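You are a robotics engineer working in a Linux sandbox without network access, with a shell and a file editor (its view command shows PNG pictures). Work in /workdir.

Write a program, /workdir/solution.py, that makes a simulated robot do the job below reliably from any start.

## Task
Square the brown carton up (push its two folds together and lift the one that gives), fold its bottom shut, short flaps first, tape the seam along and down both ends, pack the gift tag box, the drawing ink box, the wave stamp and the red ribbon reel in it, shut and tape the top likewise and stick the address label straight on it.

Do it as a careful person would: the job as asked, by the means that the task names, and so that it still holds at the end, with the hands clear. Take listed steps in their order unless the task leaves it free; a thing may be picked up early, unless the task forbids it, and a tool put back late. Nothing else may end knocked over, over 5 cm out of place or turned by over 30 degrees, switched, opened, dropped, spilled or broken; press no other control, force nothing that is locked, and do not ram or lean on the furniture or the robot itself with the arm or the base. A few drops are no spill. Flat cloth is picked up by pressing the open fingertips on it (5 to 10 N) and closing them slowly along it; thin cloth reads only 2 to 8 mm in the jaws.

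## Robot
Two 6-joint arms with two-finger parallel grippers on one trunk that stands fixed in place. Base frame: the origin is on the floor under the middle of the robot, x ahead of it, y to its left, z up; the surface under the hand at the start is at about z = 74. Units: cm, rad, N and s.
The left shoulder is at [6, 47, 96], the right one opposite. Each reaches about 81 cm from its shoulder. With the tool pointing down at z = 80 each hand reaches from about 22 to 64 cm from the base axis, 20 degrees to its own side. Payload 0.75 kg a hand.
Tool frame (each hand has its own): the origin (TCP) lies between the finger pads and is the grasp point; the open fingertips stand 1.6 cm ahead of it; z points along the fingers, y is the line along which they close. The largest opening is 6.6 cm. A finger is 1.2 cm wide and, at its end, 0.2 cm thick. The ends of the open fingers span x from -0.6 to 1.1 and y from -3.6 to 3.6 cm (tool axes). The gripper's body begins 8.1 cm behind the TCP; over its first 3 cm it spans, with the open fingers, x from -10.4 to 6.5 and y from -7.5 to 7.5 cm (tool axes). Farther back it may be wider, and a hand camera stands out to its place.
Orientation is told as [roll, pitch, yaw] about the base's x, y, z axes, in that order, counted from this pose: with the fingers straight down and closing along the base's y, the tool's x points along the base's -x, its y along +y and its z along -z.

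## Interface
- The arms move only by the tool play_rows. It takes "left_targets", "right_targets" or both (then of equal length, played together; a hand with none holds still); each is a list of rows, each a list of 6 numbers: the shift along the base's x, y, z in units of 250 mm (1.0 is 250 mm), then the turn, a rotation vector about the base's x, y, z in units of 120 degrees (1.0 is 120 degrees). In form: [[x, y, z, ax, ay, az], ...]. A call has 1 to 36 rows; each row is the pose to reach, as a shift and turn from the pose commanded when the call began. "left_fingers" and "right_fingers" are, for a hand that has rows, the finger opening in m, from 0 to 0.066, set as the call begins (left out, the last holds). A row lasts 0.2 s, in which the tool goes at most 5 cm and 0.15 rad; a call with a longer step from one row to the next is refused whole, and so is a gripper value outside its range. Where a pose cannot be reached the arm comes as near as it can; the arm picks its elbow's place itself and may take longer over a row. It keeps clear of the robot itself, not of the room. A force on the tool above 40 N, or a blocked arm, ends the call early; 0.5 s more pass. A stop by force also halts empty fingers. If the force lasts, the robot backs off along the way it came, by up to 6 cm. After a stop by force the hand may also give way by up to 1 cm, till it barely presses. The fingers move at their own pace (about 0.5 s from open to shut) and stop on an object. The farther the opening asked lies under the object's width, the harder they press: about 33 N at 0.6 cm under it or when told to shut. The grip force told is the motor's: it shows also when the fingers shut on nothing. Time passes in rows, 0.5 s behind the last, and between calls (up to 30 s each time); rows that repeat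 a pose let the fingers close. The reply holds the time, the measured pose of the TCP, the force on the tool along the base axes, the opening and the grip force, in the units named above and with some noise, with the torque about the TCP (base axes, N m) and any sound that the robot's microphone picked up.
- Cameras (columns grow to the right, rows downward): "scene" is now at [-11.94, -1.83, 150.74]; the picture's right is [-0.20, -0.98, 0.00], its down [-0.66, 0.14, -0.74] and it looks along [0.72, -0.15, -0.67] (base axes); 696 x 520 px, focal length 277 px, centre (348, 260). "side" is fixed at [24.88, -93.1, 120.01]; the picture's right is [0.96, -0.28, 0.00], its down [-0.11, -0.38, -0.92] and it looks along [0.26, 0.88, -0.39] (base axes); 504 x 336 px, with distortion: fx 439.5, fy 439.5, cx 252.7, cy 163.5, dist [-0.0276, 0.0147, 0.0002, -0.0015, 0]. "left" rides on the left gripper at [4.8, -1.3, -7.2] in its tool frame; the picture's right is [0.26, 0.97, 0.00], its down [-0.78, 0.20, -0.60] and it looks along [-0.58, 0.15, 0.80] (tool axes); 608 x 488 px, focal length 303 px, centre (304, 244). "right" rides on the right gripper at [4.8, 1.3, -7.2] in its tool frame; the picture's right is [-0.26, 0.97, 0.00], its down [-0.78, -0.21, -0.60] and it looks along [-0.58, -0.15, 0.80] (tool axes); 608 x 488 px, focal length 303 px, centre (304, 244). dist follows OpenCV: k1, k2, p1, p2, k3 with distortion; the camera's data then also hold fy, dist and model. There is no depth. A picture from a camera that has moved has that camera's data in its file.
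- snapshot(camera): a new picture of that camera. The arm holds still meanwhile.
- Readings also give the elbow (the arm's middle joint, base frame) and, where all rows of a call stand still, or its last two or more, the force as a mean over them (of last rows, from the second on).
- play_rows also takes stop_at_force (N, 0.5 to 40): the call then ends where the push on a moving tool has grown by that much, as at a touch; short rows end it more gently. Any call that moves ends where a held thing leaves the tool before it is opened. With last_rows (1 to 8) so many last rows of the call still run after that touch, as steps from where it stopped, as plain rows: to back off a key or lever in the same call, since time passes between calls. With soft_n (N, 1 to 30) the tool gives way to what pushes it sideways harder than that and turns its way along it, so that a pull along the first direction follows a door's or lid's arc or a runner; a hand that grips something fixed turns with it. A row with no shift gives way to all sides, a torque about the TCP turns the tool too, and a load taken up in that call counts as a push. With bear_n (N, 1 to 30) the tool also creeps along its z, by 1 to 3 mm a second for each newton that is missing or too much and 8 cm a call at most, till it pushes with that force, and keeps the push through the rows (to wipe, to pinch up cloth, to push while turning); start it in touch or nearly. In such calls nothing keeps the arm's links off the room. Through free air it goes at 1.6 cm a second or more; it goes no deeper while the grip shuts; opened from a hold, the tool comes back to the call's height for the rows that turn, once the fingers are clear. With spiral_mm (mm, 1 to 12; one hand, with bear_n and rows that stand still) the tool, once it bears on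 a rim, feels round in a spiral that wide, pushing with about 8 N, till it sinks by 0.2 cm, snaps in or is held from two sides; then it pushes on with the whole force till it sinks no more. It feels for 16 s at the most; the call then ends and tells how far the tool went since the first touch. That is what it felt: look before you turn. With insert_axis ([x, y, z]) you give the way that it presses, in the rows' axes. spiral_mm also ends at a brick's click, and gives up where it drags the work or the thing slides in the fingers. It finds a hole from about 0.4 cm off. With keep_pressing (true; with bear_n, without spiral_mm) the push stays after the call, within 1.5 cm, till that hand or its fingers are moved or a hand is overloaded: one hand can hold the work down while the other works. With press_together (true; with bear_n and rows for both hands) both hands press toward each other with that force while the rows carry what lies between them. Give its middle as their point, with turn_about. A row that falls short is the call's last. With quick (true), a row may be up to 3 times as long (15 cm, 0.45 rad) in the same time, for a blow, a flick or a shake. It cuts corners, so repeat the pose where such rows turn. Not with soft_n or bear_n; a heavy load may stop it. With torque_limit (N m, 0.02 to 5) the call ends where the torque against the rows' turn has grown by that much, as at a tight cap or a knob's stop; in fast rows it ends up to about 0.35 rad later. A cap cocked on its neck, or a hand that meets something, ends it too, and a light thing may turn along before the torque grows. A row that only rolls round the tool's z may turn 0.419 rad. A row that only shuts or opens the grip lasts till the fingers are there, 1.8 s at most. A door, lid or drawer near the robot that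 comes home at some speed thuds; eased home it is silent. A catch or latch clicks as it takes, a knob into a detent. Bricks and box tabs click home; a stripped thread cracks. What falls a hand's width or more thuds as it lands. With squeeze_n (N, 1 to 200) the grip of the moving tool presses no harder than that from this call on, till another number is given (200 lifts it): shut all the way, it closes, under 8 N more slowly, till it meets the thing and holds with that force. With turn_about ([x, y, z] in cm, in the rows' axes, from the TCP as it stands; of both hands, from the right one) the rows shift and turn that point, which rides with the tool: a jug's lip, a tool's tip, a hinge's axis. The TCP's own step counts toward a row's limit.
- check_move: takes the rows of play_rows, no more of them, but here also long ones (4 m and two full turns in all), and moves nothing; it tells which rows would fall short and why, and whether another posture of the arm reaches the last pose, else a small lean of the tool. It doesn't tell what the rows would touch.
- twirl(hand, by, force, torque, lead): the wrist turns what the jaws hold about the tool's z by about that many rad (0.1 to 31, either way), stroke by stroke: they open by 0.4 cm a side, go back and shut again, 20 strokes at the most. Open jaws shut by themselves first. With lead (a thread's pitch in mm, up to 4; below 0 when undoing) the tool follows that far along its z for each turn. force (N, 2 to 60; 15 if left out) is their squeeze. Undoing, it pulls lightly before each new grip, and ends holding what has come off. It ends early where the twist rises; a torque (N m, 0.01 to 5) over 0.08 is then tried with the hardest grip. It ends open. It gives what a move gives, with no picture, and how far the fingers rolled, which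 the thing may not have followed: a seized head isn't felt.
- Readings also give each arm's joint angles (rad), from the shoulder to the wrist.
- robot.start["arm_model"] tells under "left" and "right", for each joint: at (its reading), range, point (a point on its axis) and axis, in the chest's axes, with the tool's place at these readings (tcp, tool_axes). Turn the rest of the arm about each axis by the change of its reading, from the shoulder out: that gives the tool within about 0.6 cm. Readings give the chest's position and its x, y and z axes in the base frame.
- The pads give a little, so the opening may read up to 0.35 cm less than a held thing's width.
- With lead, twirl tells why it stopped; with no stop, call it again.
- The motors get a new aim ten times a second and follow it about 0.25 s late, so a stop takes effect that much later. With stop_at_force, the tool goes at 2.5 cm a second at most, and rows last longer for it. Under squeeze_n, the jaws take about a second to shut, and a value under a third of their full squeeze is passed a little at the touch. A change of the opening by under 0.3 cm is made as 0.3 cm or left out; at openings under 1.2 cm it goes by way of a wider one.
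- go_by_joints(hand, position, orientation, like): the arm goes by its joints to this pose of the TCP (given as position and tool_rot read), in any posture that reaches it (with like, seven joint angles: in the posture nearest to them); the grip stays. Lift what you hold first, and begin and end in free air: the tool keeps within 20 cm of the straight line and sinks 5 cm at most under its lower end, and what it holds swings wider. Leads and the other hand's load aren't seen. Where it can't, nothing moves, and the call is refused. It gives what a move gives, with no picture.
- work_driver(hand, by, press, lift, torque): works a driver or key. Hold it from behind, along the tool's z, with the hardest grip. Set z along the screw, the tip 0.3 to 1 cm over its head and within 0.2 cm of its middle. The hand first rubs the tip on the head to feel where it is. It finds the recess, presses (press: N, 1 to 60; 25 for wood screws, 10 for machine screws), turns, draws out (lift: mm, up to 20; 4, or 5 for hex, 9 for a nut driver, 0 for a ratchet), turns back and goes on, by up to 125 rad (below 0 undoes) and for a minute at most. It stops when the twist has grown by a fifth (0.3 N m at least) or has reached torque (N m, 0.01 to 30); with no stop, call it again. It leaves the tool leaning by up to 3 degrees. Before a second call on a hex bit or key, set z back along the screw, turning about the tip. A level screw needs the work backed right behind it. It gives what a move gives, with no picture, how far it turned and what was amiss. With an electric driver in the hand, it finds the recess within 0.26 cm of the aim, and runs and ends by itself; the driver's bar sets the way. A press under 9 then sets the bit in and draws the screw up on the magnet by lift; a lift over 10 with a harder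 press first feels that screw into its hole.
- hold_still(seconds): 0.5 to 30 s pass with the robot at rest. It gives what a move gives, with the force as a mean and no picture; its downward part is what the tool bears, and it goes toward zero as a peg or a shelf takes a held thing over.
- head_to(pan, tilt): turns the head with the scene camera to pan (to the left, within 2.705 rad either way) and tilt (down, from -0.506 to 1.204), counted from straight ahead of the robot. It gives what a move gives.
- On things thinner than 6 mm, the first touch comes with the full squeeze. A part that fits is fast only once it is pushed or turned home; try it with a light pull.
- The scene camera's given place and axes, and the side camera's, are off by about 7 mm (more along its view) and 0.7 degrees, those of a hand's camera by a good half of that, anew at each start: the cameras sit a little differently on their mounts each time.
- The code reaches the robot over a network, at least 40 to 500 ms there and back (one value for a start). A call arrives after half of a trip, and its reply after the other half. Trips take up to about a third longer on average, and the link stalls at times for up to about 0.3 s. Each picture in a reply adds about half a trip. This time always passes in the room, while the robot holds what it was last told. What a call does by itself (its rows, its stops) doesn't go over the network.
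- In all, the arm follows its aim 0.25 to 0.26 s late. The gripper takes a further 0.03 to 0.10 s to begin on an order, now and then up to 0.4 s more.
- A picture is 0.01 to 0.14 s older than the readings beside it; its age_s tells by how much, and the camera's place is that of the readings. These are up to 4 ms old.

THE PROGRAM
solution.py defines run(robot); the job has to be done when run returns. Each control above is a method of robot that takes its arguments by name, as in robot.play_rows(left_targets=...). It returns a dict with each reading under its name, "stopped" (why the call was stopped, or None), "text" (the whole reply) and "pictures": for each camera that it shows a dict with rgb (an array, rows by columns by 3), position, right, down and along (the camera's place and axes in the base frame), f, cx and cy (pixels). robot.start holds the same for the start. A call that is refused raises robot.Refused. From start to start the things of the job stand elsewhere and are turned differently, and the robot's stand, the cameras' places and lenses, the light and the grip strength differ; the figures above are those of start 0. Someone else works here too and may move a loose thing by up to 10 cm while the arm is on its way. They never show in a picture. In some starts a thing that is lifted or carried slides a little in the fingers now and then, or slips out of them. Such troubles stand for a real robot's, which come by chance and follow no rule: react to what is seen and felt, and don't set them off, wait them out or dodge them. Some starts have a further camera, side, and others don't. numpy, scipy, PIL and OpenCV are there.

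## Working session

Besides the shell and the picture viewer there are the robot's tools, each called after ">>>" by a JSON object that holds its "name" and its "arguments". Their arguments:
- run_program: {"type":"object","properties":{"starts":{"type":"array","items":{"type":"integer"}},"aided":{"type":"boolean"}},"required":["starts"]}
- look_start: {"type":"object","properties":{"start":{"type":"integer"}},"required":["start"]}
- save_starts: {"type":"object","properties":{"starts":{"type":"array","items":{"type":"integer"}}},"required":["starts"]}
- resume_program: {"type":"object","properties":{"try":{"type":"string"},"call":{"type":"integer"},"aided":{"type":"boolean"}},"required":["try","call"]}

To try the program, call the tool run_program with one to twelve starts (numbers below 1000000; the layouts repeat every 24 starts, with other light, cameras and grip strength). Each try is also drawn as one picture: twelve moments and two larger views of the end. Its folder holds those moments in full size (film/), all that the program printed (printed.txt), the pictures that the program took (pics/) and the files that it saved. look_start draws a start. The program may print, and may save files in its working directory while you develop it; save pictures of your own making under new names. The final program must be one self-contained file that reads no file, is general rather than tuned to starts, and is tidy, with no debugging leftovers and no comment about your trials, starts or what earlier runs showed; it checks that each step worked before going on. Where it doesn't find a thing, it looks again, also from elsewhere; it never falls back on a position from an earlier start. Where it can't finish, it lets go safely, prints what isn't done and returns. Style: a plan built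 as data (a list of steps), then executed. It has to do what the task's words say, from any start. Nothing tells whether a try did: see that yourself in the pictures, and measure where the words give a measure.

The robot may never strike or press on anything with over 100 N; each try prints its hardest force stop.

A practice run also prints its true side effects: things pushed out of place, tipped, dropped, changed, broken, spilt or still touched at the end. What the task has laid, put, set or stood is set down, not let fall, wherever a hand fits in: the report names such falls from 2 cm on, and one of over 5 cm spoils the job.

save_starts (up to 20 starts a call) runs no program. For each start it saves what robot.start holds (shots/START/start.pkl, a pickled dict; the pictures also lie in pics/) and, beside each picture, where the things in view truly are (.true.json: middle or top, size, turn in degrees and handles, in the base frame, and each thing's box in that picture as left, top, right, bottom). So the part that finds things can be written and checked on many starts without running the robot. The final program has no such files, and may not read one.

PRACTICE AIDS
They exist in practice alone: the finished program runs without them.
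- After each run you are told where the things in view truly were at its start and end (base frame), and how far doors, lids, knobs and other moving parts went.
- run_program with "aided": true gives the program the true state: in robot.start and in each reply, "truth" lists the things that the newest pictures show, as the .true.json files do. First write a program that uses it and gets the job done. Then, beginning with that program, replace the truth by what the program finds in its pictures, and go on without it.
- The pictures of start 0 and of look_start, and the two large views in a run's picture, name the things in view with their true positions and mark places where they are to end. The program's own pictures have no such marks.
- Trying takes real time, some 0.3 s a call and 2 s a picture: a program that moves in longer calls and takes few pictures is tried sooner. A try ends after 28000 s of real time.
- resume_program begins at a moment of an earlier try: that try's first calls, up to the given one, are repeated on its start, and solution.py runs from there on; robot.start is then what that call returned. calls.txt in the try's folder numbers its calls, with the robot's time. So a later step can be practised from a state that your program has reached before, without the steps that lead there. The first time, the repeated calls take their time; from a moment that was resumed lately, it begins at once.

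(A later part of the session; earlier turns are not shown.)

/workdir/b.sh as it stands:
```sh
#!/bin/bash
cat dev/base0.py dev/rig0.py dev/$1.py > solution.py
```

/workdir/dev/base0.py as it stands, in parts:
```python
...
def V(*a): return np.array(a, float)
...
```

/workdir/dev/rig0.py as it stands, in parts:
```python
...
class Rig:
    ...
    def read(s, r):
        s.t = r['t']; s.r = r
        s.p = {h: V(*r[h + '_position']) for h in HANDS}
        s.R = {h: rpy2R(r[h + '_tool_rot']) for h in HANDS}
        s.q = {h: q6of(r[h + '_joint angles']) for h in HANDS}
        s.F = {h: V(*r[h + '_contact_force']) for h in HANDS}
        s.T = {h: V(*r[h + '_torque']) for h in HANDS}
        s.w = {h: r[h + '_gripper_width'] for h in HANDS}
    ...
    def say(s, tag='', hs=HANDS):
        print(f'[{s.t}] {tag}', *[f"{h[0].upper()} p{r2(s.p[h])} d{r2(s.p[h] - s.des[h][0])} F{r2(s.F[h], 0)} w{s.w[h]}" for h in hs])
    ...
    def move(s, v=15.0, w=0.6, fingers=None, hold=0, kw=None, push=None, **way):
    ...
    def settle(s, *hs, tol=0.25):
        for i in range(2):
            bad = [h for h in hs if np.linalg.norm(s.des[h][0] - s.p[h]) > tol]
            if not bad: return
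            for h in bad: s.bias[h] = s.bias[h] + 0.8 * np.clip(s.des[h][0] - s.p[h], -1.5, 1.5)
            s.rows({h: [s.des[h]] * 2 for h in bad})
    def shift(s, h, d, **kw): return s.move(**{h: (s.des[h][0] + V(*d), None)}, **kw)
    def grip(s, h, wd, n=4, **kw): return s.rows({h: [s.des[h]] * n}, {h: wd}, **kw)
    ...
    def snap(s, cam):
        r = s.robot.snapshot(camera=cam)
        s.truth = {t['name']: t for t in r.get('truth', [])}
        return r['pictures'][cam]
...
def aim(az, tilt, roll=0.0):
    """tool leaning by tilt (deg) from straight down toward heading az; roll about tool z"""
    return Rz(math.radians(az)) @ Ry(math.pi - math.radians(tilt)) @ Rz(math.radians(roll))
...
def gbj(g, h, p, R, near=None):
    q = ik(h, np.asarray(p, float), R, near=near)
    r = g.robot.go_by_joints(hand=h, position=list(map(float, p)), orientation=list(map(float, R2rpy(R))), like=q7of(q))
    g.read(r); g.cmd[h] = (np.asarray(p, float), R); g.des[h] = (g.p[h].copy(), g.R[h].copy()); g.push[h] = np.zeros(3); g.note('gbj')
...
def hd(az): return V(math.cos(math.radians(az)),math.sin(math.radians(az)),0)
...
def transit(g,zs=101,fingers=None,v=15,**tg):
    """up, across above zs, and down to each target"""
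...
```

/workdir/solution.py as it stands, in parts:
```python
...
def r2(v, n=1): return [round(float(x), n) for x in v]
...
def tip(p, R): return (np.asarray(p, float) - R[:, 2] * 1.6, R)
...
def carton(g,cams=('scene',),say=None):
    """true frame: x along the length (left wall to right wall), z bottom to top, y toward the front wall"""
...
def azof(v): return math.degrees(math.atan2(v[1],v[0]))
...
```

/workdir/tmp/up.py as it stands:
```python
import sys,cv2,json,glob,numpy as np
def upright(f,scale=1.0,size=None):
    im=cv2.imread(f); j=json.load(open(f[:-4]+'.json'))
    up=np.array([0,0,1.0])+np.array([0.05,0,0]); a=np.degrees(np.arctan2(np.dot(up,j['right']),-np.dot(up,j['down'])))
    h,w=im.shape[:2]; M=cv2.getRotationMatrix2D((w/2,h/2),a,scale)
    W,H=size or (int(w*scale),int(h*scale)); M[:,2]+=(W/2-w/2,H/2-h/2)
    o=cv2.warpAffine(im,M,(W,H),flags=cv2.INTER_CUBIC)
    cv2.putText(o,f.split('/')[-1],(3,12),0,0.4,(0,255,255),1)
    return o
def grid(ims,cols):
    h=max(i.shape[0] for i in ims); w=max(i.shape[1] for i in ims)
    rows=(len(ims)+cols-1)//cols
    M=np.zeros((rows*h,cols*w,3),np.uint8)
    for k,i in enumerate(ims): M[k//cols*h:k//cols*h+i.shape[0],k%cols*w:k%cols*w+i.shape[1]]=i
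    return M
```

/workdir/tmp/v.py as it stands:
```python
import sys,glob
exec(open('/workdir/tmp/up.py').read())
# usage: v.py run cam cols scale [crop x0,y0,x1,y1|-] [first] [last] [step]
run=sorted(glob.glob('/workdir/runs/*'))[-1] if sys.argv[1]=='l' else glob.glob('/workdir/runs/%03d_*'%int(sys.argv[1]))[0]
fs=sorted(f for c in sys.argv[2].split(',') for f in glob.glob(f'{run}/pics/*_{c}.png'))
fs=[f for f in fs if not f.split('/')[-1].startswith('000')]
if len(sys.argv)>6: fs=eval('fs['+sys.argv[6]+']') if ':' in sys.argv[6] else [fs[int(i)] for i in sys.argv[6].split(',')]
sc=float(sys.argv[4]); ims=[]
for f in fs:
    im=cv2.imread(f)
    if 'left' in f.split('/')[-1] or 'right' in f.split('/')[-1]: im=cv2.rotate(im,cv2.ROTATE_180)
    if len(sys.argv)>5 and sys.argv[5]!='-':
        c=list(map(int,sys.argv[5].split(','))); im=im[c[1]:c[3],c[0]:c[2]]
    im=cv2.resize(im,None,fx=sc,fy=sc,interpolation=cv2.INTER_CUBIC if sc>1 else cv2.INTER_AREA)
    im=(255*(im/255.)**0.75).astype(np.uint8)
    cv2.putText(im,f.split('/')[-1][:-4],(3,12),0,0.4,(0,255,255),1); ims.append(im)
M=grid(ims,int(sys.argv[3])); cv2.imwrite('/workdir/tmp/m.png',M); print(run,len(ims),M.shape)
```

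```bash
cd /workdir; head -c 1500 runs/060_start3/printed.txt; python3 tmp/v.py l left 2 0.9 - 0:4
```

```text
resumed from /workdir/runs/053_start3/states.pkl 401.6
before left {'name': 'address label', 'centre': [64.1, 14.3, 81.5], 'yaw': -85.0, 'tilt': 0, 'foot_top_z': [81.4, 81.6]}
before left {'name': 'label feeder', 'centre': [66.7, 14.5, 77.7], 'yaw': -85.0, 'tilt': 0, 'foot_top_z': [74.0, 81.5]}
before scene {'name': 'address label', 'centre': [64.1, 14.3, 81.5], 'yaw': -85.0, 'tilt': 0, 'foot_top_z': [81.4, 81.6]}
before scene {'name': 'label feeder', 'centre': [66.7, 14.5, 77.7], 'yaw': -85.0, 'tilt': 0, 'foot_top_z': [74.0, 81.5]}
before side {'name': 'address label', 'centre': [64.1, 14.3, 81.5], 'yaw': -85.0, 'tilt': 0, 'foot_top_z': [81.4, 81.6]}
before side {'name': 'label feeder', 'centre': [66.7, 14.5, 77.7], 'yaw': -85.0, 'tilt': 0, 'foot_top_z': [74.0, 81.5]}
[415.7] before L p[53.6, 13.2, 82.5] d[0.0, -0.1, 0.0] F[3.0, -3.0, -4.0] w3.0
at left {'name': 'address label', 'centre': [64.1, 14.3, 81.5], 'yaw': -85.0, 'tilt': 0, 'foot_top_z': [81.4, 81.6]}
at left {'name': 'label feeder', 'centre': [66.7, 14.5, 77.7], 'yaw': -85.0, 'tilt': 0, 'foot_top_z': [74.0, 81.5]}
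[418.9] at L p[59.7, 13.9, 81.5] d[0.1, 0.0, -0.0] F[-3.0, 3.0, 3.0] w3.0
shut left {'name': 'address label', 'centre': [64.1, 14.3, 81.6], 'yaw': -85.0, 'tilt': 0, 'foot_top_z': [81.5, 81.7]}
shut left {'name': 'label feeder', 'centre': [66.7, 14.5, 77.7], 'yaw': -85.0, 'tilt': 0, 'foot_top_z': [74.0, 81.5]}
[420.5] shut L p[59.6, 13.8, 81.2] d[0.1, -0.1, -0.3] F[-5.0, 4.0, 2.0] w0.55
pull left {'name': /workdir/runs/060_start3 4 (878, 1094, 3)
```

View /workdir/tmp/m.png

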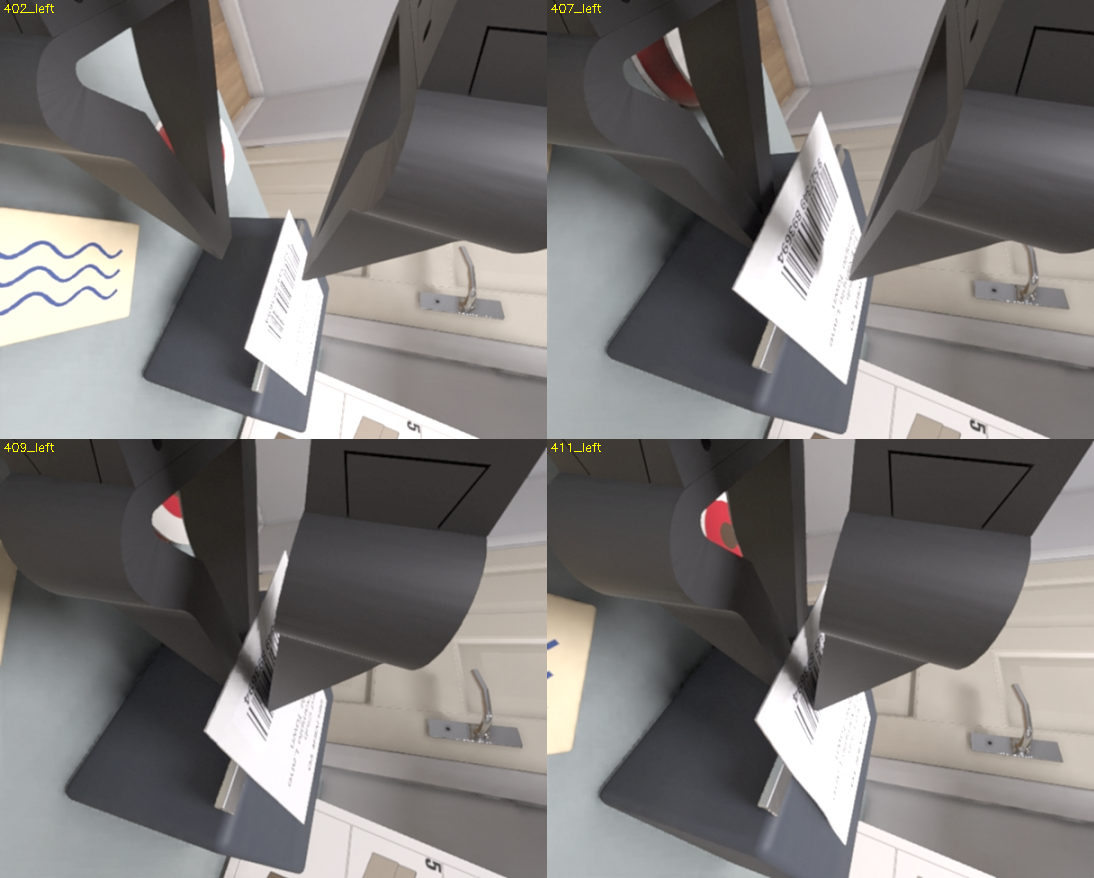

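```bash
cd /workdir; cat > tmp/t4.py <<'E'
import json,numpy as np
c=json.load(open('runs/060_start3/pics/407_left.json')); print(c)
P=np.array(c['position']); M=np.array([c['right'],c['down'],c['along']]).T
for n,(u,v),z in (('front R',(401,166),81.5),('front L',(304,362),81.5),('far R',(276,62),81.5),('plate front R',(379,82.5),81.4),('plate back R',(608-(769-547)/.9,488-372/.9),81.4),('feeder foot',(608-(608-547)/.9,488-352/.9),74)):
    d=M@np.array([(u-c['cx'])/c['f'],(v-c['cy'])/c['f'],1]); x=P+d*(z-P[2])/d[2]; print(n,x.round(1))
E
python3 tmp/t4.py; python3 tmp/v.py l side,scene 2 2 - 0:2; python3 - <<'E'
import cv2
a=cv2.imread('/workdir/runs/060_start3/pics/407_left.png'); a=cv2.rotate(a,cv2.ROTATE_90_CLOCKWISE)
cv2.imwrite('/workdir/tmp/m.png',cv2.resize(a[120:560,60:488],None,fx=2,fy=2,interpolation=cv2.INTER_CUBIC))
E
```

```text
{'position': [53.71, 8.54, 85.22], 'right': [-0.3059, -0.2855, -0.9082], 'down': [-0.6917, 0.7221, 0.006], 'along': [0.6541, 0.6301, -0.4184], 'f': 303.3, 'cx': 304.0, 'cy': 244.0, 'age_s': 0.022}
front R [57.6 10.4 81.5]
front L [57.2 16.7 81.5]
far R [65.8 11.  81.5]
plate front R [59.3  9.6 81.4]
plate back R [60.   9.7 81.4]
feeder foot [61.2  9.1 74. ]
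/workdir/runs/060_start3 2 (1040, 2784, 3)
```

View /workdir/tmp/m.png

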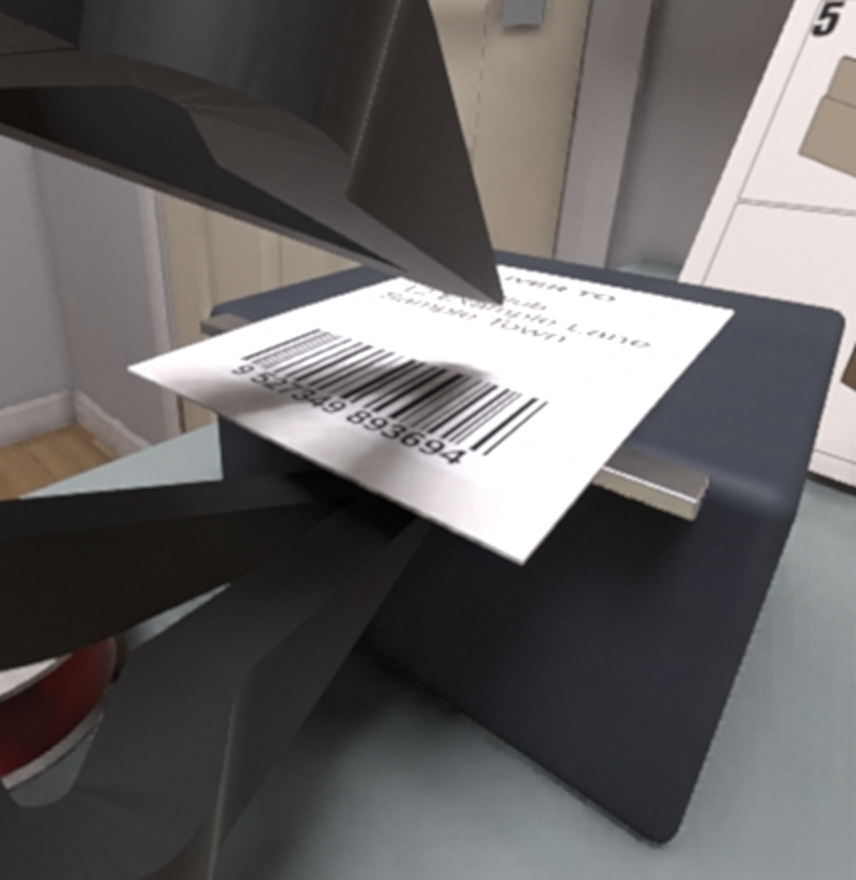

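```bash
cd /workdir; cat > dev/e1.py <<'E'
def lab(g,tag,cams=('left',)):
    T={}
    for c in cams:
        g.snap(c); T.update(g.truth)
    print(tag,*[(k[-6:],v['centre'],v['yaw'],v['tilt'],v['foot_top_z']) for k,v in T.items() if 'label' in k])
    g.say('',('left',))
def run(robot):
    g=Rig(robot)
    L=V(64.1,14.3,81.5); az=5; e=hd(az)
    R=aim(az,70,-90); p=L-e*5.9+Z*.3
    transit(g,zs=80,right=(V(38,-35,104),aim(20,10)))
    transit(g,zs=80,left=(p-e*6+Z*1,R),fingers={'left':3}); g.settle('left')
    g.move(left=(p,R),v=5); g.settle('left')
    g.grip('left',0); lab(g,'shut')
    g.shift('left',-e*3,v=4); lab(g,'pull')
    g.shift('left',-e*4+Z*1,v=4); lab(g,'pull',('left','side'))
    g.shift('left',-e*4+Z*5,v=4); lab(g,'pull',('left','side'))
    g.shift('left',Z*10,v=8); lab(g,'up',('left','side','scene'))
E
./b.sh e1
```

```text
(no output)
```

>>> {"name": "resume_program", "arguments": {"try": "053_start3", "call": 336, "aided": true}}

```text
start 3: the program ran to its end; ended at 428 s after 22 calls; force stops 0; side effects: order label is still touched; picture: runs/061_start3/film.png
truly, at the start (base frame, cm): brown carton middle [44.0, -13.2, 74.2], turned -66.0 degrees; gift tag box middle [34.9, 10.6, 75.5], turned -77.0 degrees; brown carton inside top [39.9, -15.0, 81.3], turned -66.0 degrees; drawing ink box middle [36.0, 21.9, 76.7], turned 27.0 degrees; wave stamp middle [53.1, 9.3, 75.3], turned -143.0 degrees; red ribbon reel middle [55.3, 19.8, 75.2], turned -104.0 degrees; address label middle [64.1, 14.3, 81.5], turned -85.0 degrees; brown carton left bottom flap middle [35.2, -13.8, 74.8], turned to 0.0 degrees (shut 90.0, open 0.0); brown carton left wall middle [42.8, -10.5, 74.8], turned to 2.0 degrees (shut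 90.0, open 0.0); brown carton front bottom flap middle [36.1, -16.7, 74.2], turned to 0.0 degrees (shut 90.0, open 0.0); brown carton left top flap middle [50.3, -7.1, 74.8], turned to 0.0 degrees (shut 90.0, open 0.0); brown carton front top flap middle [51.9, -9.7, 74.2], turned to 0.0 degrees (shut 90.0, open 0.0); brown carton back bottom flap middle [41.7, -29.5, 75.1], turned to 0.0 degrees (shut 90.0, open 0.0); brown carton back wall middle [49.6, -26.0, 75.1], turned to 178.0 degrees (shut 90.0, open 0.0); brown carton back top flap middle [57.5, -22.6, 75.1], turned to 0.0 degrees (shut 90.0, open 0.0); blue tape gun middle [54.5, -46.7, 76.9], turned 22.0 degrees
truly, at the end (base frame, cm): brown carton middle [42.8, -22.1, 79.2], turned 177.0 degrees; gift tag box middle [34.9, 10.6, 75.5], turned -77.0 degrees; drawing ink box middle [36.0, 21.9, 76.7], turned 27.0 degrees; wave stamp middle [53.1, 9.3, 75.3], turned -143.0 degrees; red ribbon reel middle [55.3, 19.8, 75.2], turned -104.0 degrees; address label middle [52.3, 13.4, 95.3], turned -85.0 degrees; brown carton front top flap middle [42.8, -22.1, 87.9], turned to -0.1 degrees (shut 90.0, open 0.0); brown carton back top flap middle [42.9, -7.8, 87.9], turned to 0.8 degrees (shut 90.0, open 0.0); brown carton right top flap middle [32.7, -14.4, 87.5], turned to -0.0 degrees (shut 90.0, open 0.0); brown carton back wall middle [42.9, -7.7, 79.2], turned to 92.7 degrees (shut 90.0, open 0.0); label feeder middle [66.7, 14.5, 77.7], turned -85.0 degrees; brown carton left top flap middle [53.0, -15.4, 87.5], turned to 0.0 degrees (shut 90.0, open 0.0); brown carton right wall middle [32.7, -14.4, 79.2], turned to 87.3 degrees (shut 90.0, open 0.0); brown carton back bottom flap middle [42.7,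 -11.3, 74.2], turned to 90.2 degrees (shut 90.0, open 0.0); brown carton left wall middle [53.0, -15.4, 79.2], turned to 87.2 degrees (shut 90.0, open 0.0); brown carton left bottom flap middle [49.5, -15.4, 74.6], turned to 89.9 degrees (shut 90.0, open 0.0)
truly, parts that move: brown carton left bottom flap turns from 90 (shut) to 0 (open) degrees: 0 at the start, 0 to 89.9 on the way, 89.9 at the end; brown carton left wall turns from 90 (shut) to 0 (open) degrees: 2 at the start, 2 to 87.2 on the way, 87.2 at the end; brown carton front bottom flap turns from 90 (shut) to 0 (open) degrees: 0 at the start, 0 to 0 on the way, 0 at the end; brown carton left top flap turns from 90 (shut) to 0 (open) degrees: 0 at the start, 0 to 0 on the way, 0 at the end; brown carton front top flap turns from 90 (shut) to 0 (open) degrees: 0 at the start, -0.1 to 0 on the way, -0.1 at the end; brown carton back bottom flap turns from 90 (shut) to 0 (open) degrees: 0 at the start, 0 to 90.2 on the way, 90.2 at the end; brown carton back wall turns from 90 (shut) to 0 (open) degrees: 178 at the start, 92.7 to 178 on the way, 92.7 at the end; brown carton back top flap turns from 90 (shut) to 0 (open) degrees: 0 at the start, 0 to 0.8 on the way, 0.8 at the end
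resumed from /workdir/runs/053_start3/states.pkl 401.6
shut (' label', [64.2, 14.3, 82.1], -85.0, 0, [81.5, 82.7]) ('feeder', [66.7, 14.5, 77.7], -85.0, 0, [74.0, 81.5])
[420.1]  L p[58.5, 13.9, 82.0] d[0.3, 0.1, 0.2] F[-6.0, 5.0, 5.0] w0.02
pull (' label', [60.6, 13.8, 82.2], -86.0, 27, [80.5, 83.8]) ('feeder', [66.7, 14.5, 77.7], -85.0, 0, [74.0, 81.5])
[421.5]  L p[55.2, 13.5, 81.2] d[-0.0, -0.0, -0.6] F[5.0, -4.0, -4.0] w0.02
pull (' label', [57.0, 13.6, 82.2], -86.0, 4, [81.4, 83.0]) ('feeder', [66.7, 14.5, 77.7], -85.0, 0, [74.0, 81.5])
[423.4]  L p[51.2, 13.3, 82.3] d[-0.0, 0.1, -0.5] F[3.0, -4.0, -4.0] w0.02
pull (' label', [52.4, 13.3, 85.3], -85.0, 33, [82.4, 88.1]) ('feeder', [66.7, 14.5, 77.7], -85.0, 0, [74.0, 81.5])
[425.9]  L p[47.3, 12.9, 87.4] d[0.1, 0.1, -0.4] F[4.0, -4.0, -3.0] w0.02
up (' label', [52.3, 13.4, 95.3], -85.0, 34, [92.5, 98.2]) ('feeder', [66.7, 14.5, 77.7], -85.0, 0, [74.0, 81.5])
[428.0]  L p[47.3, 12.8, 97.5] d[0.0, -0.0, -0.3] F[-0.0, -0.0, -2.0] w0.02
```

```bash
cd /workdir; python3 tmp/v.py l left 3 0.6; cp tmp/m.png tmp/m2.png;  python3 tmp/v.py l side 3 1.5 100,30,350,230; python3 - <<'E'
import cv2,numpy as np
a=cv2.imread('/workdir/tmp/m2.png');b=cv2.imread('/workdir/tmp/m.png'); w=max(a.shape[1],b.shape[1])
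cv2.imwrite('/workdir/tmp/m.png',np.vstack([np.pad(x,((0,0),(0,w-x.shape[1]),(0,0))) for x in (a,b)]))
E
```

```text
/workdir/runs/061_start3 5 (586, 1095, 3)
/workdir/runs/061_start3 4 (600, 1125, 3)
```

View /workdir/tmp/m.png

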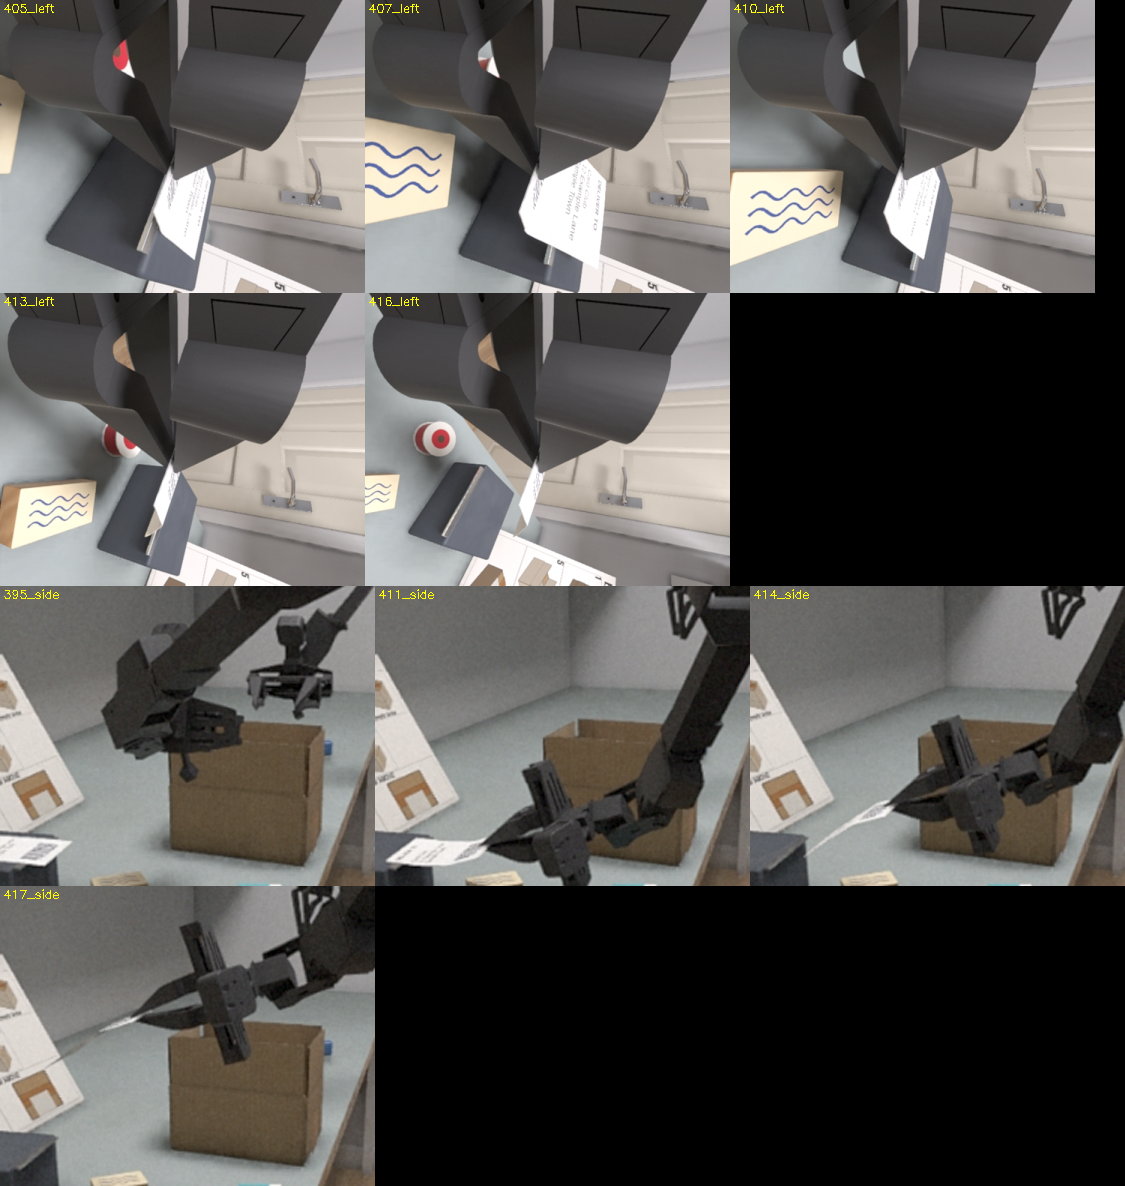

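```bash
cd /workdir; grep -n "def run" -A14 runs/052_start3/solution.py | head -40; cat > dev/e1.py <<'E'
def lab(g,tag,cams=('side',)):
    T={}
    for c in cams:
        g.snap(c); T.update(g.truth)
    print(f'[{g.t}]',tag,*[(v['centre'],v['yaw'],v['tilt'],v['foot_top_z']) for k,v in T.items() if 'address' in k],'L',r2(g.p['left']),r2(g.F['left'],0),'R',r2(g.p['right']),r2(g.F['right'],0))
def run(robot):
    g=Rig(robot)
    c,K,th=carton(g,say='')
    p,R=g.mem['gunhome']; g.mem['gun']=1
    transit(g,zs=96,right=(p+Z*6,R)); g.move(right=(p+Z*.8,R),v=5,push={'right':0*Z}); g.grip('right',5); g.mem['gun']=0; g.move(right=(p-R[:,2]*8+Z*2,R))
    transit(g,zs=96,right=(V(38,-35,104),aim(20,10)))
    L=V(64.1,14.3,81.5); az=5; e=hd(az)
    R=aim(az,70,-90); p=L-e*5.9+Z*.2
    transit(g,zs=80,left=(p-e*6+Z*1,R),fingers={'left':3}); g.settle('left')
    g.move(left=(p,R),v=5); g.settle('left')
    g.grip('left',0)
    g.move(left=[(p-e*3,R),(p-e*7+Z,R),(p-e*11+Z*6,R),(p-e*11+Z*20,R)],v=6); lab(g,'up')
    e=K[:,0]*np.sign(K[0,0]); d=np.cross(Z,e); az=azof(e); top=c+Z*5.25
    R=aim(az,70,-90); t=top+d*2.5-e*4.3
    at=lambda z,s=0: tip(t+Z*z+e*s,R)
    g.move(left=at(10,1.5)); g.settle('left'); lab(g,'over',('side','scene'))
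    for z,s in ((6,1.5),(4.5,1),(3,.5),(1.5,.1),(.6,0)):
        g.move(left=at(z,s),v=4,hold=1); lab(g,f'z{z}')
    Rr=aim(azof(d)-20,40); q=top+d*2.5+e*2
    transit(g,zs=95,right=tip(q+Z*3,Rr),fingers={'right':0}); g.settle('right'); g.move(right=tip(q,Rr),v=4,push={'right':-Z*6},hold=3); lab(g,'pressed',('side','scene','right'))
    g.grip('left',1.2); lab(g,'open'); 
    g.move(left=at(1,-2),v=3); lab(g,'out2'); g.move(left=at(1.5,-6),v=4); lab(g,'out6',('side','scene','right'))
    g.move(right=tip(q-e*7,Rr),v=4); lab(g,'wiped',('side','right'))
    g.move(right=tip(q-e*7+Z*8,Rr),push={'right':0*Z}); lab(g,'end',('side','scene','right'))
E
./b.sh e1
```

```text
436:def run(robot):
437-    g=Rig(robot)
438-    c,K,th=carton(g,say='start')
439-    s=-K[:,0]; az=azof(s)
440-    g.move(left=(g.des['left'][0]+V(0,6,8),None),push={'left':0*Z},v=8)
441-    p,R=g.mem['gunhome']
442-    g.move(right=gunat(g,V(40,-36,96),gunframe(az,20)))
443-    g.jmove(right=(p+Z*15,R))
444-    g.move(right=(p+Z*3,R)); g.move(right=(p+Z*.8,R),v=3,push={'right':0*Z}); g.grip('right',5); g.mem['gun']=False
445-    g.move(right=[(p-R[:,2]*4,R),(p-R[:,2]*7+Z*8,R)])
446-    flip(g,c,K,(44,-15),85)
447-    carton(g,say='end'); g.snap('side')
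```

>>> {"name": "resume_program", "arguments": {"try": "051_start3", "call": 294, "aided": true}}

```text
start 3: the program crashed; ended at 371 s after 10 calls; force stops 1, the hardest at 48 N; side effects: none; picture: runs/062_start3/film.png
truly, at the start (base frame, cm): brown carton middle [44.0, -13.2, 74.2], turned -66.0 degrees; gift tag box middle [34.9, 10.6, 75.5], turned -77.0 degrees; brown carton inside top [39.9, -15.0, 81.3], turned -66.0 degrees; drawing ink box middle [36.0, 21.9, 76.7], turned 27.0 degrees; wave stamp middle [53.1, 9.3, 75.3], turned -143.0 degrees; red ribbon reel middle [55.3, 19.8, 75.2], turned -104.0 degrees; address label middle [64.1, 14.3, 81.5], turned -85.0 degrees; brown carton left bottom flap middle [35.2, -13.8, 74.8], turned to 0.0 degrees (shut 90.0, open 0.0); brown carton left wall middle [42.8, -10.5, 74.8], turned to 2.0 degrees (shut 90.0, open 0.0); brown carton front bottom flap middle [36.1, -16.7, 74.2], turned to 0.0 degrees (shut 90.0, open 0.0); brown carton left top flap middle [50.3, -7.1, 74.8], turned to 0.0 degrees (shut 90.0, open 0.0); brown carton front top flap middle [51.9, -9.7, 74.2], turned to 0.0 degrees (shut 90.0, open 0.0); brown carton back bottom flap middle [41.7, -29.5, 75.1], turned to 0.0 degrees (shut 90.0, open 0.0); brown carton back wall middle [49.6, -26.0, 75.1], turned to 178.0 degrees (shut 90.0, open 0.0); brown carton back top flap middle [57.5, -22.6, 75.1], turned to 0.0 degrees (shut 90.0, open 0.0); blue tape gun middle [54.5, -46.7, 76.9], turned 22.0 degrees
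truly, at the end (base frame, cm): brown carton middle [40.2, -14.7, 86.1], turned -29.0 degrees; gift tag box middle [34.9, 10.6, 75.5], turned -77.0 degrees; brown carton inside top [43.7, -8.4, 90.6], turned -29.0 degrees; drawing ink box middle [36.0, 21.9, 76.7], turned 27.0 degrees; wave stamp middle [53.1, 9.3, 75.3], turned -143.0 degrees; red ribbon reel middle [55.3, 19.8, 75.2], turned -104.0 degrees; address label middle [64.1, 14.3, 81.5], turned -85.0 degrees; brown carton back bottom flap middle [46.0, -5.6, 91.2], turned to 90.3 degrees (shut 90.0, open 0.0); brown carton back wall middle [47.7, -2.5, 86.1], turned to 92.7 degrees (shut 90.0, open 0.0); brown carton left bottom flap middle [38.1, -5.5, 90.8], turned to 90.0 degrees (shut 90.0, open 0.0); brown carton front bottom flap middle [41.9, -11.6, 91.2], turned to 90.2 degrees (shut 90.0, open 0.0); brown carton left wall middle [35.0, -3.6, 86.1], turned to 87.3 degrees (shut 90.0, open 0.0); brown carton back top flap middle [47.7, -2.5, 77.5], turned to 1.3 degrees (shut 90.0, open 0.0); brown carton left top flap middle [35.0, -3.6, 77.9], turned to 0.0 degrees (shut 90.0, open 0.0); brown carton right top flap middle [52.8, -13.6, 77.9], turned to -0.0 degrees (shut 90.0, open 0.0); brown carton front top flap middle [40.2, -14.7, 77.5], turned to 0.1 degrees (shut 90.0, open 0.0)
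truly, parts that move: brown carton left bottom flap turns from 90 (shut) to 0 (open) degrees: 0 at the start, 0 to 90 on the way, 90 at the end; brown carton left wall turns from 90 (shut) to 0 (open) degrees: 2 at the start, 2 to 87.3 on the way, 87.3 at the end; brown carton front bottom flap turns from 90 (shut) to 0 (open) degrees: 0 at the start, 0 to 90.3 on the way, 90.2 at the end; brown carton left top flap turns from 90 (shut) to 0 (open) degrees: 0 at the start, 0 to 0 on the way, 0 at the end; brown carton front top flap turns from 90 (shut) to 0 (open) degrees: 0 at the start, 0 to 0.6 on the way, 0.1 at the end; brown carton back bottom flap turns from 90 (shut) to 0 (open) degrees: 0 at the start, 0 to 90.3 on the way, 90.3 at the end; brown carton back wall turns from 90 (shut) to 0 (open) degrees: 178 at the start, 92.7 to 178 on the way, 92.7 at the end; brown carton back top flap turns from 90 (shut) to 0 (open) degrees: 0 at the start, 0 to 1.3 on the way, 1.3 at the end
resumed from /workdir/runs/051_start3/states.pkl 349.0
[349.0]  c [43.9, -8.6, 86.1] ex [0.87, -0.49, 0.0] ez [0.0, -0.0, -1.0] th 87 {bb: 90, bt: 1, fb: 90, ft: 1, lb: 90, lt: 0} res 0.06
  stopped: stopped in row 4 (left hand): the force on the tool passed its limit at 48 N (the readings
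Traceback (most recent call last):
  File "solution.py", line 482, in run
    transit(g,zs=80,left=(p-e*6+Z*1,R),fingers={'left':3}); g.settle('left')
    ~~~~~~~^^^^^^^^^^^^^^^^^^^^^^^^^^^^^^^^^^^^^^^^^^^^^^^
  File "solution.py", line 359, in transit
    return g.move(**{h:(np.asarray(t[0],float),t[1]) for h,t in tg.items()},v=v)
           ~~~~~~^^^^^^^^^^^^^^^^^^^^^^^^^^^^^^^^^^^^^^^^^^^^^^^^^^^^^^^^^^^^^^^
  File "solution.py", line 180, in move
    return s.rows(P, fingers, push, **(kw or {}))
           ~~~~~~^^^^^^^^^^^^^^^^^^^^^^^^^^^^^^^^
  File "solution.py", line 133, in rows
    C = {h: s.aim_for(h, L + [L[-1]] * (n - len(L)), s.push[h], V(*(push or {}).get(h, s.push[h]))) for h, L in P.items()}
            ~~~~~~~~~^^^^^^^^^^^^^^^^^^^^^^^^^^^^^^^^^^^^^^^^^^^^^^^^^^^^^^^^^^^^^^^^^^^^^^^^^^^^^^
  File "solution.py", line 125, in aim_for
    if np.abs(q - q0).max() > 0.6: raise RuntimeError(f'jump {h} {q0} {q}')
                                   ^^^^^^^^^^^^^^^^^^^^^^^^^^^^^^^^^^^^^^^^
RuntimeError: jump left [ 0.74  0.67  1.88  3.03  0.86 -2.43] [ 0.76  0.69  1.89  0.02 -0.9   0.72]
```

```bash
cd /workdir; python3 - <<'E'
s=open('dev/e1.py').read()
s=s.replace("    p,R=g.mem['gunhome']","    g.move(left=(g.des['left'][0]+V(0,12,12),None),push={'left':0*Z},v=8)\n    p,R=g.mem['gunhome']")
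s=s.replace("    transit(g,zs=80,left=(p-e*6+Z*1,R),fingers={'left':3})","    gbj(g,'left',p-e*10+Z*16,R,V(0,0,0,0,-1,0)); g.move(left=(p-e*6+Z*1,R),fingers={'left':3})")
open('dev/e1.py','w').write(s)
E
./b.sh e1
```

```text
(no output)
```

>>> {"name": "resume_program", "arguments": {"try": "051_start3", "call": 294, "aided": true}}

```text
start 3: the program ran to its end; ended at 416 s after 56 calls; force stops 0; side effects: none; picture: runs/063_start3/film.png
truly, at the start (base frame, cm): brown carton middle [44.0, -13.2, 74.2], turned -66.0 degrees; gift tag box middle [34.9, 10.6, 75.5], turned -77.0 degrees; brown carton inside top [39.9, -15.0, 81.3], turned -66.0 degrees; drawing ink box middle [36.0, 21.9, 76.7], turned 27.0 degrees; wave stamp middle [53.1, 9.3, 75.3], turned -143.0 degrees; red ribbon reel middle [55.3, 19.8, 75.2], turned -104.0 degrees; address label middle [64.1, 14.3, 81.5], turned -85.0 degrees; brown carton left bottom flap middle [35.2, -13.8, 74.8], turned to 0.0 degrees (shut 90.0, open 0.0); brown carton left wall middle [42.8, -10.5, 74.8], turned to 2.0 degrees (shut 90.0, open 0.0); brown carton front bottom flap middle [36.1, -16.7, 74.2], turned to 0.0 degrees (shut 90.0, open 0.0); brown carton left top flap middle [50.3, -7.1, 74.8], turned to 0.0 degrees (shut 90.0, open 0.0); brown carton front top flap middle [51.9, -9.7, 74.2], turned to 0.0 degrees (shut 90.0, open 0.0); brown carton back bottom flap middle [41.7, -29.5, 75.1], turned to 0.0 degrees (shut 90.0, open 0.0); brown carton back wall middle [49.6, -26.0, 75.1], turned to 178.0 degrees (shut 90.0, open 0.0); brown carton back top flap middle [57.5, -22.6, 75.1], turned to 0.0 degrees (shut 90.0, open 0.0); blue tape gun middle [54.5, -46.7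, 76.9], turned 22.0 degrees
truly, at the end (base frame, cm): brown carton middle [35.1, -12.3, 86.1], turned -28.0 degrees; gift tag box middle [34.9, 10.6, 75.5], turned -77.0 degrees; brown carton inside top [38.5, -5.9, 90.6], turned -28.0 degrees; drawing ink box middle [36.0, 21.9, 76.7], turned 27.0 degrees; wave stamp middle [53.1, 9.3, 75.3], turned -143.0 degrees; red ribbon reel middle [55.3, 19.8, 75.2], turned -104.0 degrees; address label middle [40.6, -3.8, 91.4], turned -119.0 degrees; brown carton left bottom flap middle [32.9, -3.1, 90.8], turned to 90.2 degrees (shut 90.0, open 0.0); brown carton back bottom flap middle [40.8, -3.0, 91.2], turned to 90.4 degrees (shut 90.0, open 0.0); brown carton front bottom flap middle [36.8, -9.1, 91.2], turned to 90.2 degrees (shut 90.0, open 0.0); brown carton left wall middle [29.8, -1.3, 86.1], turned to 87.3 degrees (shut 90.0, open 0.0); brown carton back wall middle [42.4, 0.1, 86.1], turned to 92.7 degrees (shut 90.0, open 0.0); brown carton left top flap middle [29.8, -1.3, 77.9], turned to 0.0 degrees (shut 90.0, open 0.0); brown carton right wall middle [47.8, -10.9, 86.1], turned to 87.3 degrees (shut 90.0, open 0.0); brown carton back top flap middle [42.5, 0.1, 77.5], turned to -0.5 degrees (shut 90.0, open 0.0); brown carton front top flap middle [35.2, -12.2, 77.5], turned to 1.6 degrees (shut 90.0, open 0.0)
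truly, parts that move: brown carton left bottom flap turns from 90 (shut) to 0 (open) degrees: 0 at the start, 0 to 90.2 on the way, 90.2 at the end; brown carton left wall turns from 90 (shut) to 0 (open) degrees: 2 at the start, 2 to 87.3 on the way, 87.3 at the end; brown carton front bottom flap turns from 90 (shut) to 0 (open) degrees: 0 at the start, 0 to 90.3 on the way, 90.2 at the end; brown carton left top flap turns from 90 (shut) to 0 (open) degrees: 0 at the start, 0 to 0 on the way, 0 at the end; brown carton front top flap turns from 90 (shut) to 0 (open) degrees: 0 at the start, -2.1 to 1.6 on the way, 1.6 at the end; brown carton back bottom flap turns from 90 (shut) to 0 (open) degrees: 0 at the start, 0 to 90.4 on the way, 90.4 at the end; brown carton back wall turns from 90 (shut) to 0 (open) degrees: 178 at the start, 92.7 to 178 on the way, 92.7 at the end; brown carton back top flap turns from 90 (shut) to 0 (open) degrees: 0 at the start, -0.5 to 3.5 on the way, -0.5 at the end
resumed from /workdir/runs/051_start3/states.pkl 349.0
[349.0]  c [43.9, -8.6, 86.1] ex [0.87, -0.49, 0.0] ez [0.0, -0.0, -1.0] th 87 {bb: 90, bt: 1, fb: 90, ft: 1, lb: 90, lt: 0} res 0.06
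[389.7] up ([52.4, 13.3, 98.8], -86.0, 33, [96.0, 101.6]) L [47.0, 12.7, 101.5] [0.0, -0.0, -2.0] R [38.2, -34.9, 105.2] [2.0, 0.0, -0.0]
[393.9] over ([46.3, -6.9, 99.2], -120.0, 34, [96.4, 102.1]) L [41.4, -4.5, 102.0] [-2.0, 3.0, 1.0] R [38.2, -34.9, 105.3] [2.0, 0.0, 0.0]
[395.9] z6 ([46.4, -7.0, 94.9], -120.0, 35, [91.9, 97.8]) L [41.5, -4.6, 97.8] [0.0, -1.0, 2.0] R [38.2, -34.9, 105.3] [1.0, 0.0, -0.0]
[397.1] z4.5 ([46.3, -6.7, 93.8], -120.0, 28, [91.4, 96.3]) L [41.2, -4.2, 96.3] [-0.0, -0.0, 1.0] R [38.2, -34.9, 105.3] [1.0, 0.0, -1.0]
[398.3] z3 ([46.1, -6.7, 93.1], -120.0, 19, [91.4, 94.8]) L [40.8, -4.0, 94.9] [1.0, 0.0, 2.0] R [38.2, -34.9, 105.3] [2.0, 0.0, 0.0]
[399.6] z1.5 ([45.8, -6.4, 92.3], -120.0, 6, [91.4, 93.2]) L [40.4, -3.6, 93.3] [1.0, -1.0, 1.0] R [38.2, -34.9, 105.3] [0.0, -0.0, -0.0]
[400.8] z0.6 ([45.9, -6.5, 92.0], -120.0, 0, [91.4, 92.7]) L [40.4, -3.6, 92.8] [0.0, 1.0, 4.0] R [38.2, -34.9, 105.3] [2.0, 1.0, 1.0]
[406.7] pressed ([46.1, -6.2, 92.0], -120.0, 0, [91.3, 92.7]) L [40.6, -3.5, 92.8] [-1.0, 3.0, 5.0] R [46.0, -8.2, 93.4] [-2.0, -2.0, 16.0]
[408.9] open ([46.1, -6.2, 91.9], -120.0, 0, [91.3, 92.4]) L [40.7, -3.5, 93.0] [-2.0, 2.0, 3.0] R [46.0, -8.2, 93.4] [-4.0, -3.0, 16.0]
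[410.4] out2 ([46.0, -6.2, 91.6], -120.0, 0, [91.3, 91.9]) L [38.9, -2.6, 92.8] [2.0, -4.0, -1.0] R [46.0, -8.2, 93.4] [-4.0, -2.0, 15.0]
[412.2] out6 ([46.0, -6.2, 91.6], -120.0, 0, [91.3, 91.8]) L [35.1, -0.8, 93.0] [2.0, -5.0, -3.0] R [46.0, -8.2, 93.4] [-3.0, -3.0, 15.0]
[414.8] wiped ([41.5, -4.0, 91.5], -119.0, 0, [91.3, 91.7]) L [35.1, -0.8, 93.0] [2.0, -5.0, -3.0] R [41.4, -6.0, 93.4] [6.0, 1.0, 10.0]
[416.1] end ([40.6, -3.8, 91.4], -119.0, 0, [91.4, 91.5]) L [35.1, -0.8, 93.0] [2.0, -4.0, -3.0] R [40.0, -4.9, 100.2] [1.0, 1.0, -3.0]
```

```bash
cd /workdir; python3 tmp/v.py l side 4 1.3 160,20,380,200 2:14; python3 - <<'E'
import cv2,numpy as np,glob
a=cv2.imread('/workdir/tmp/m.png');b=cv2.imread(sorted(glob.glob('/workdir/runs/063_start3/pics/*right.png'))[-1]); b=cv2.resize(b,None,fx=.8,fy=.8); w=max(a.shape[1],b.shape[1])
cv2.imwrite('/workdir/tmp/m.png',np.vstack([np.pad(x,((0,0),(0,w-x.shape[1]),(0,0))) for x in (a,b)]))
E
```

```text
/workdir/runs/063_start3 12 (702, 1144, 3)
```

View /workdir/tmp/m.png

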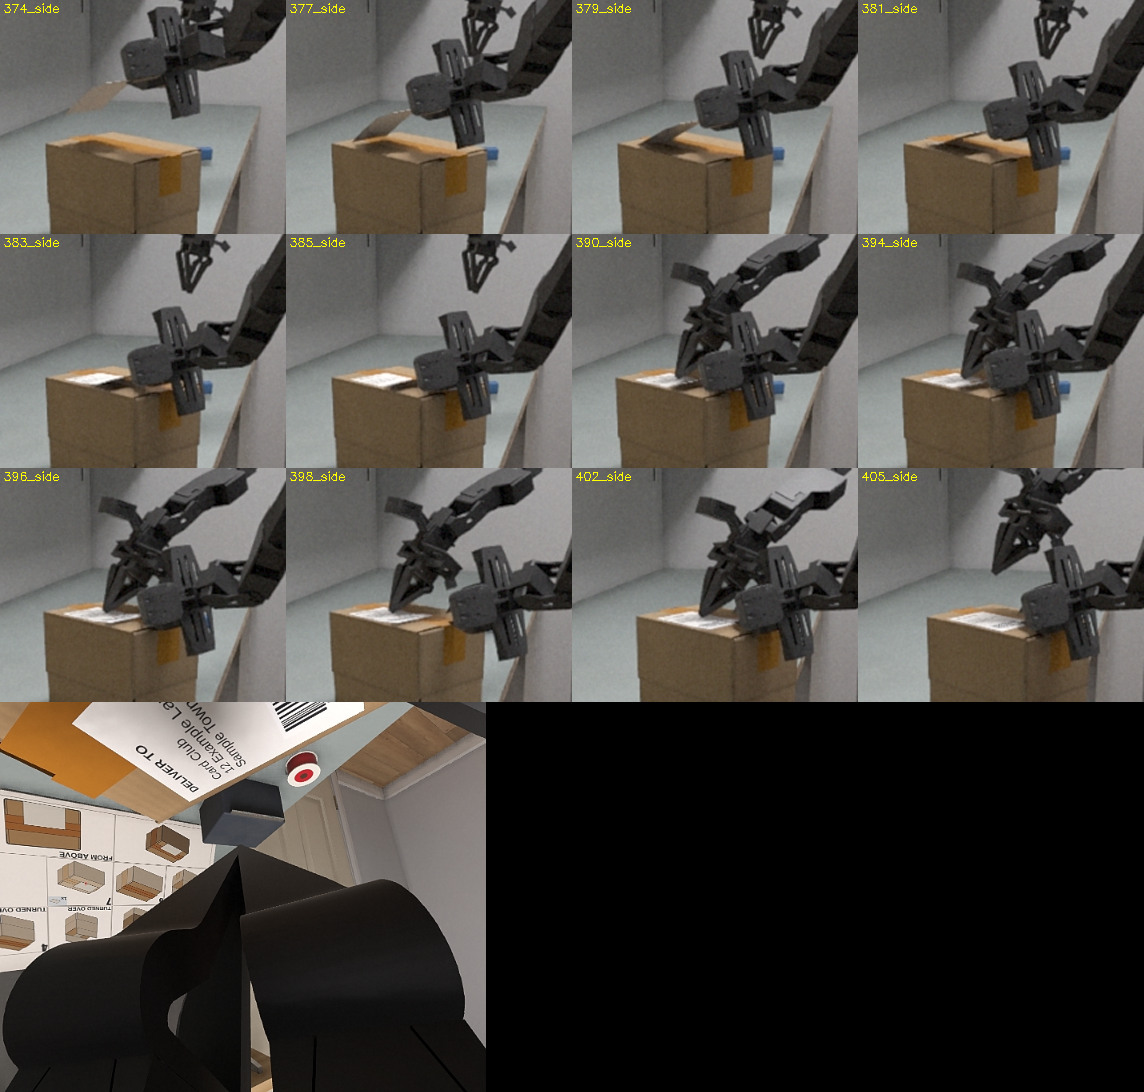

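```bash
cd /workdir; cat > tmp/t5.py <<'E'
import json,glob,pickle,numpy as np
for s in range(24):
    T={}
    for f in glob.glob(f'shots/{s}/pics/*.true.json'):
        t=json.load(open(f))
        for e in (t if isinstance(t,list) else t.get('things',t)): T[e['name']]=e
    def p(n): 
        e=T.get(n); return '      -     ' if e is None else '%3.0f,%3.0f,%4.0f'%(e['centre'][0],e['centre'][1],e['yaw'])
    g=T.get('blue tape gun'); st=pickle.load(open(f'shots/{s}/start.pkl','rb')); c=st['pictures']['scene']
    print('%2d'%s,'C',p('brown carton'),'L',p('address label'),'G',g and '%3.0f,%3.0f,%3.0f'%(*g['handles'][0][:2],g['yaw']),'|',*[p(n)+' |' for n in ('gift tag box','drawing ink box','wave stamp','red ribbon reel')],round(c['f']),T['brown carton']['foot_top_z'][0],np.round(c['position']).astype(int),sorted(set(k for k in T if 'carton' not in k)-{'address label','blue tape gun','gift tag box','drawing ink box','wave stamp','red ribbon reel','label feeder'}))
E
python3 tmp/t5.py; cat tmp/ortho.py | head -30
```

```text
import json,glob,math,numpy as np,cv2
S=3
ims=[]
X,Y=np.meshgrid(np.arange(85,20,-1/S),np.arange(35,-70,-1/S),indexing='ij')
for k in range(24):
    j=json.load(open(f'shots/{k}/pics/000_scene.json')); im=cv2.imread(f'shots/{k}/pics/000_scene.png')
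    P=np.stack([X,Y,74+0*X],-1)-j['position']; z=P@j['along']
    u=(P@j['right'])/z*j['f']+j['cx']; v=(P@j['down'])/z*j['f']+j['cy']
    o=cv2.remap(im,u.astype(np.float32),v.astype(np.float32),cv2.INTER_LINEAR)
    o=(255*(o/255.)**.7).astype(np.uint8)
    for x in (30,40,50,60,70):
        for y in range(-60,31,10): cv2.circle(o,(int((35-y)*S),int((85-x)*S)),1,(0,0,255) if y==0 else (0,255,255),-1)
    cv2.putText(o,str(k),(280,20),0,0.6,(255,255,255),2); ims.append(o)
cv2.imwrite('tmp/m.png',np.vstack([np.hstack(ims[i:i+4]) for i in range(0,24,4)]))Traceback (most recent call last):
  File "/workdir/tmp/t5.py", line 10, in <module>
    print('%2d'%s,'C',p('brown carton'),'L',p('address label'),'G',g and '%3.0f,%3.0f,%3.0f'%(*g['handles'][0][:2],g['yaw']),'|',*[p(n)+' |' for n in ('gift tag box','drawing ink box','wave stamp','red ribbon reel')],round(c['f']),T['brown carton']['foot_top_z'][0],np.round(c['position']).astype(int),sorted(set(k for k in T if 'carton' not in k)-{'address label','blue tape gun','gift tag box','drawing ink box','wave stamp','red ribbon reel','label feeder'}))
                                                                                                                                                                                                                                       ~^^^^^^^^^^^^^^^^
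KeyError: 'brown carton'
```

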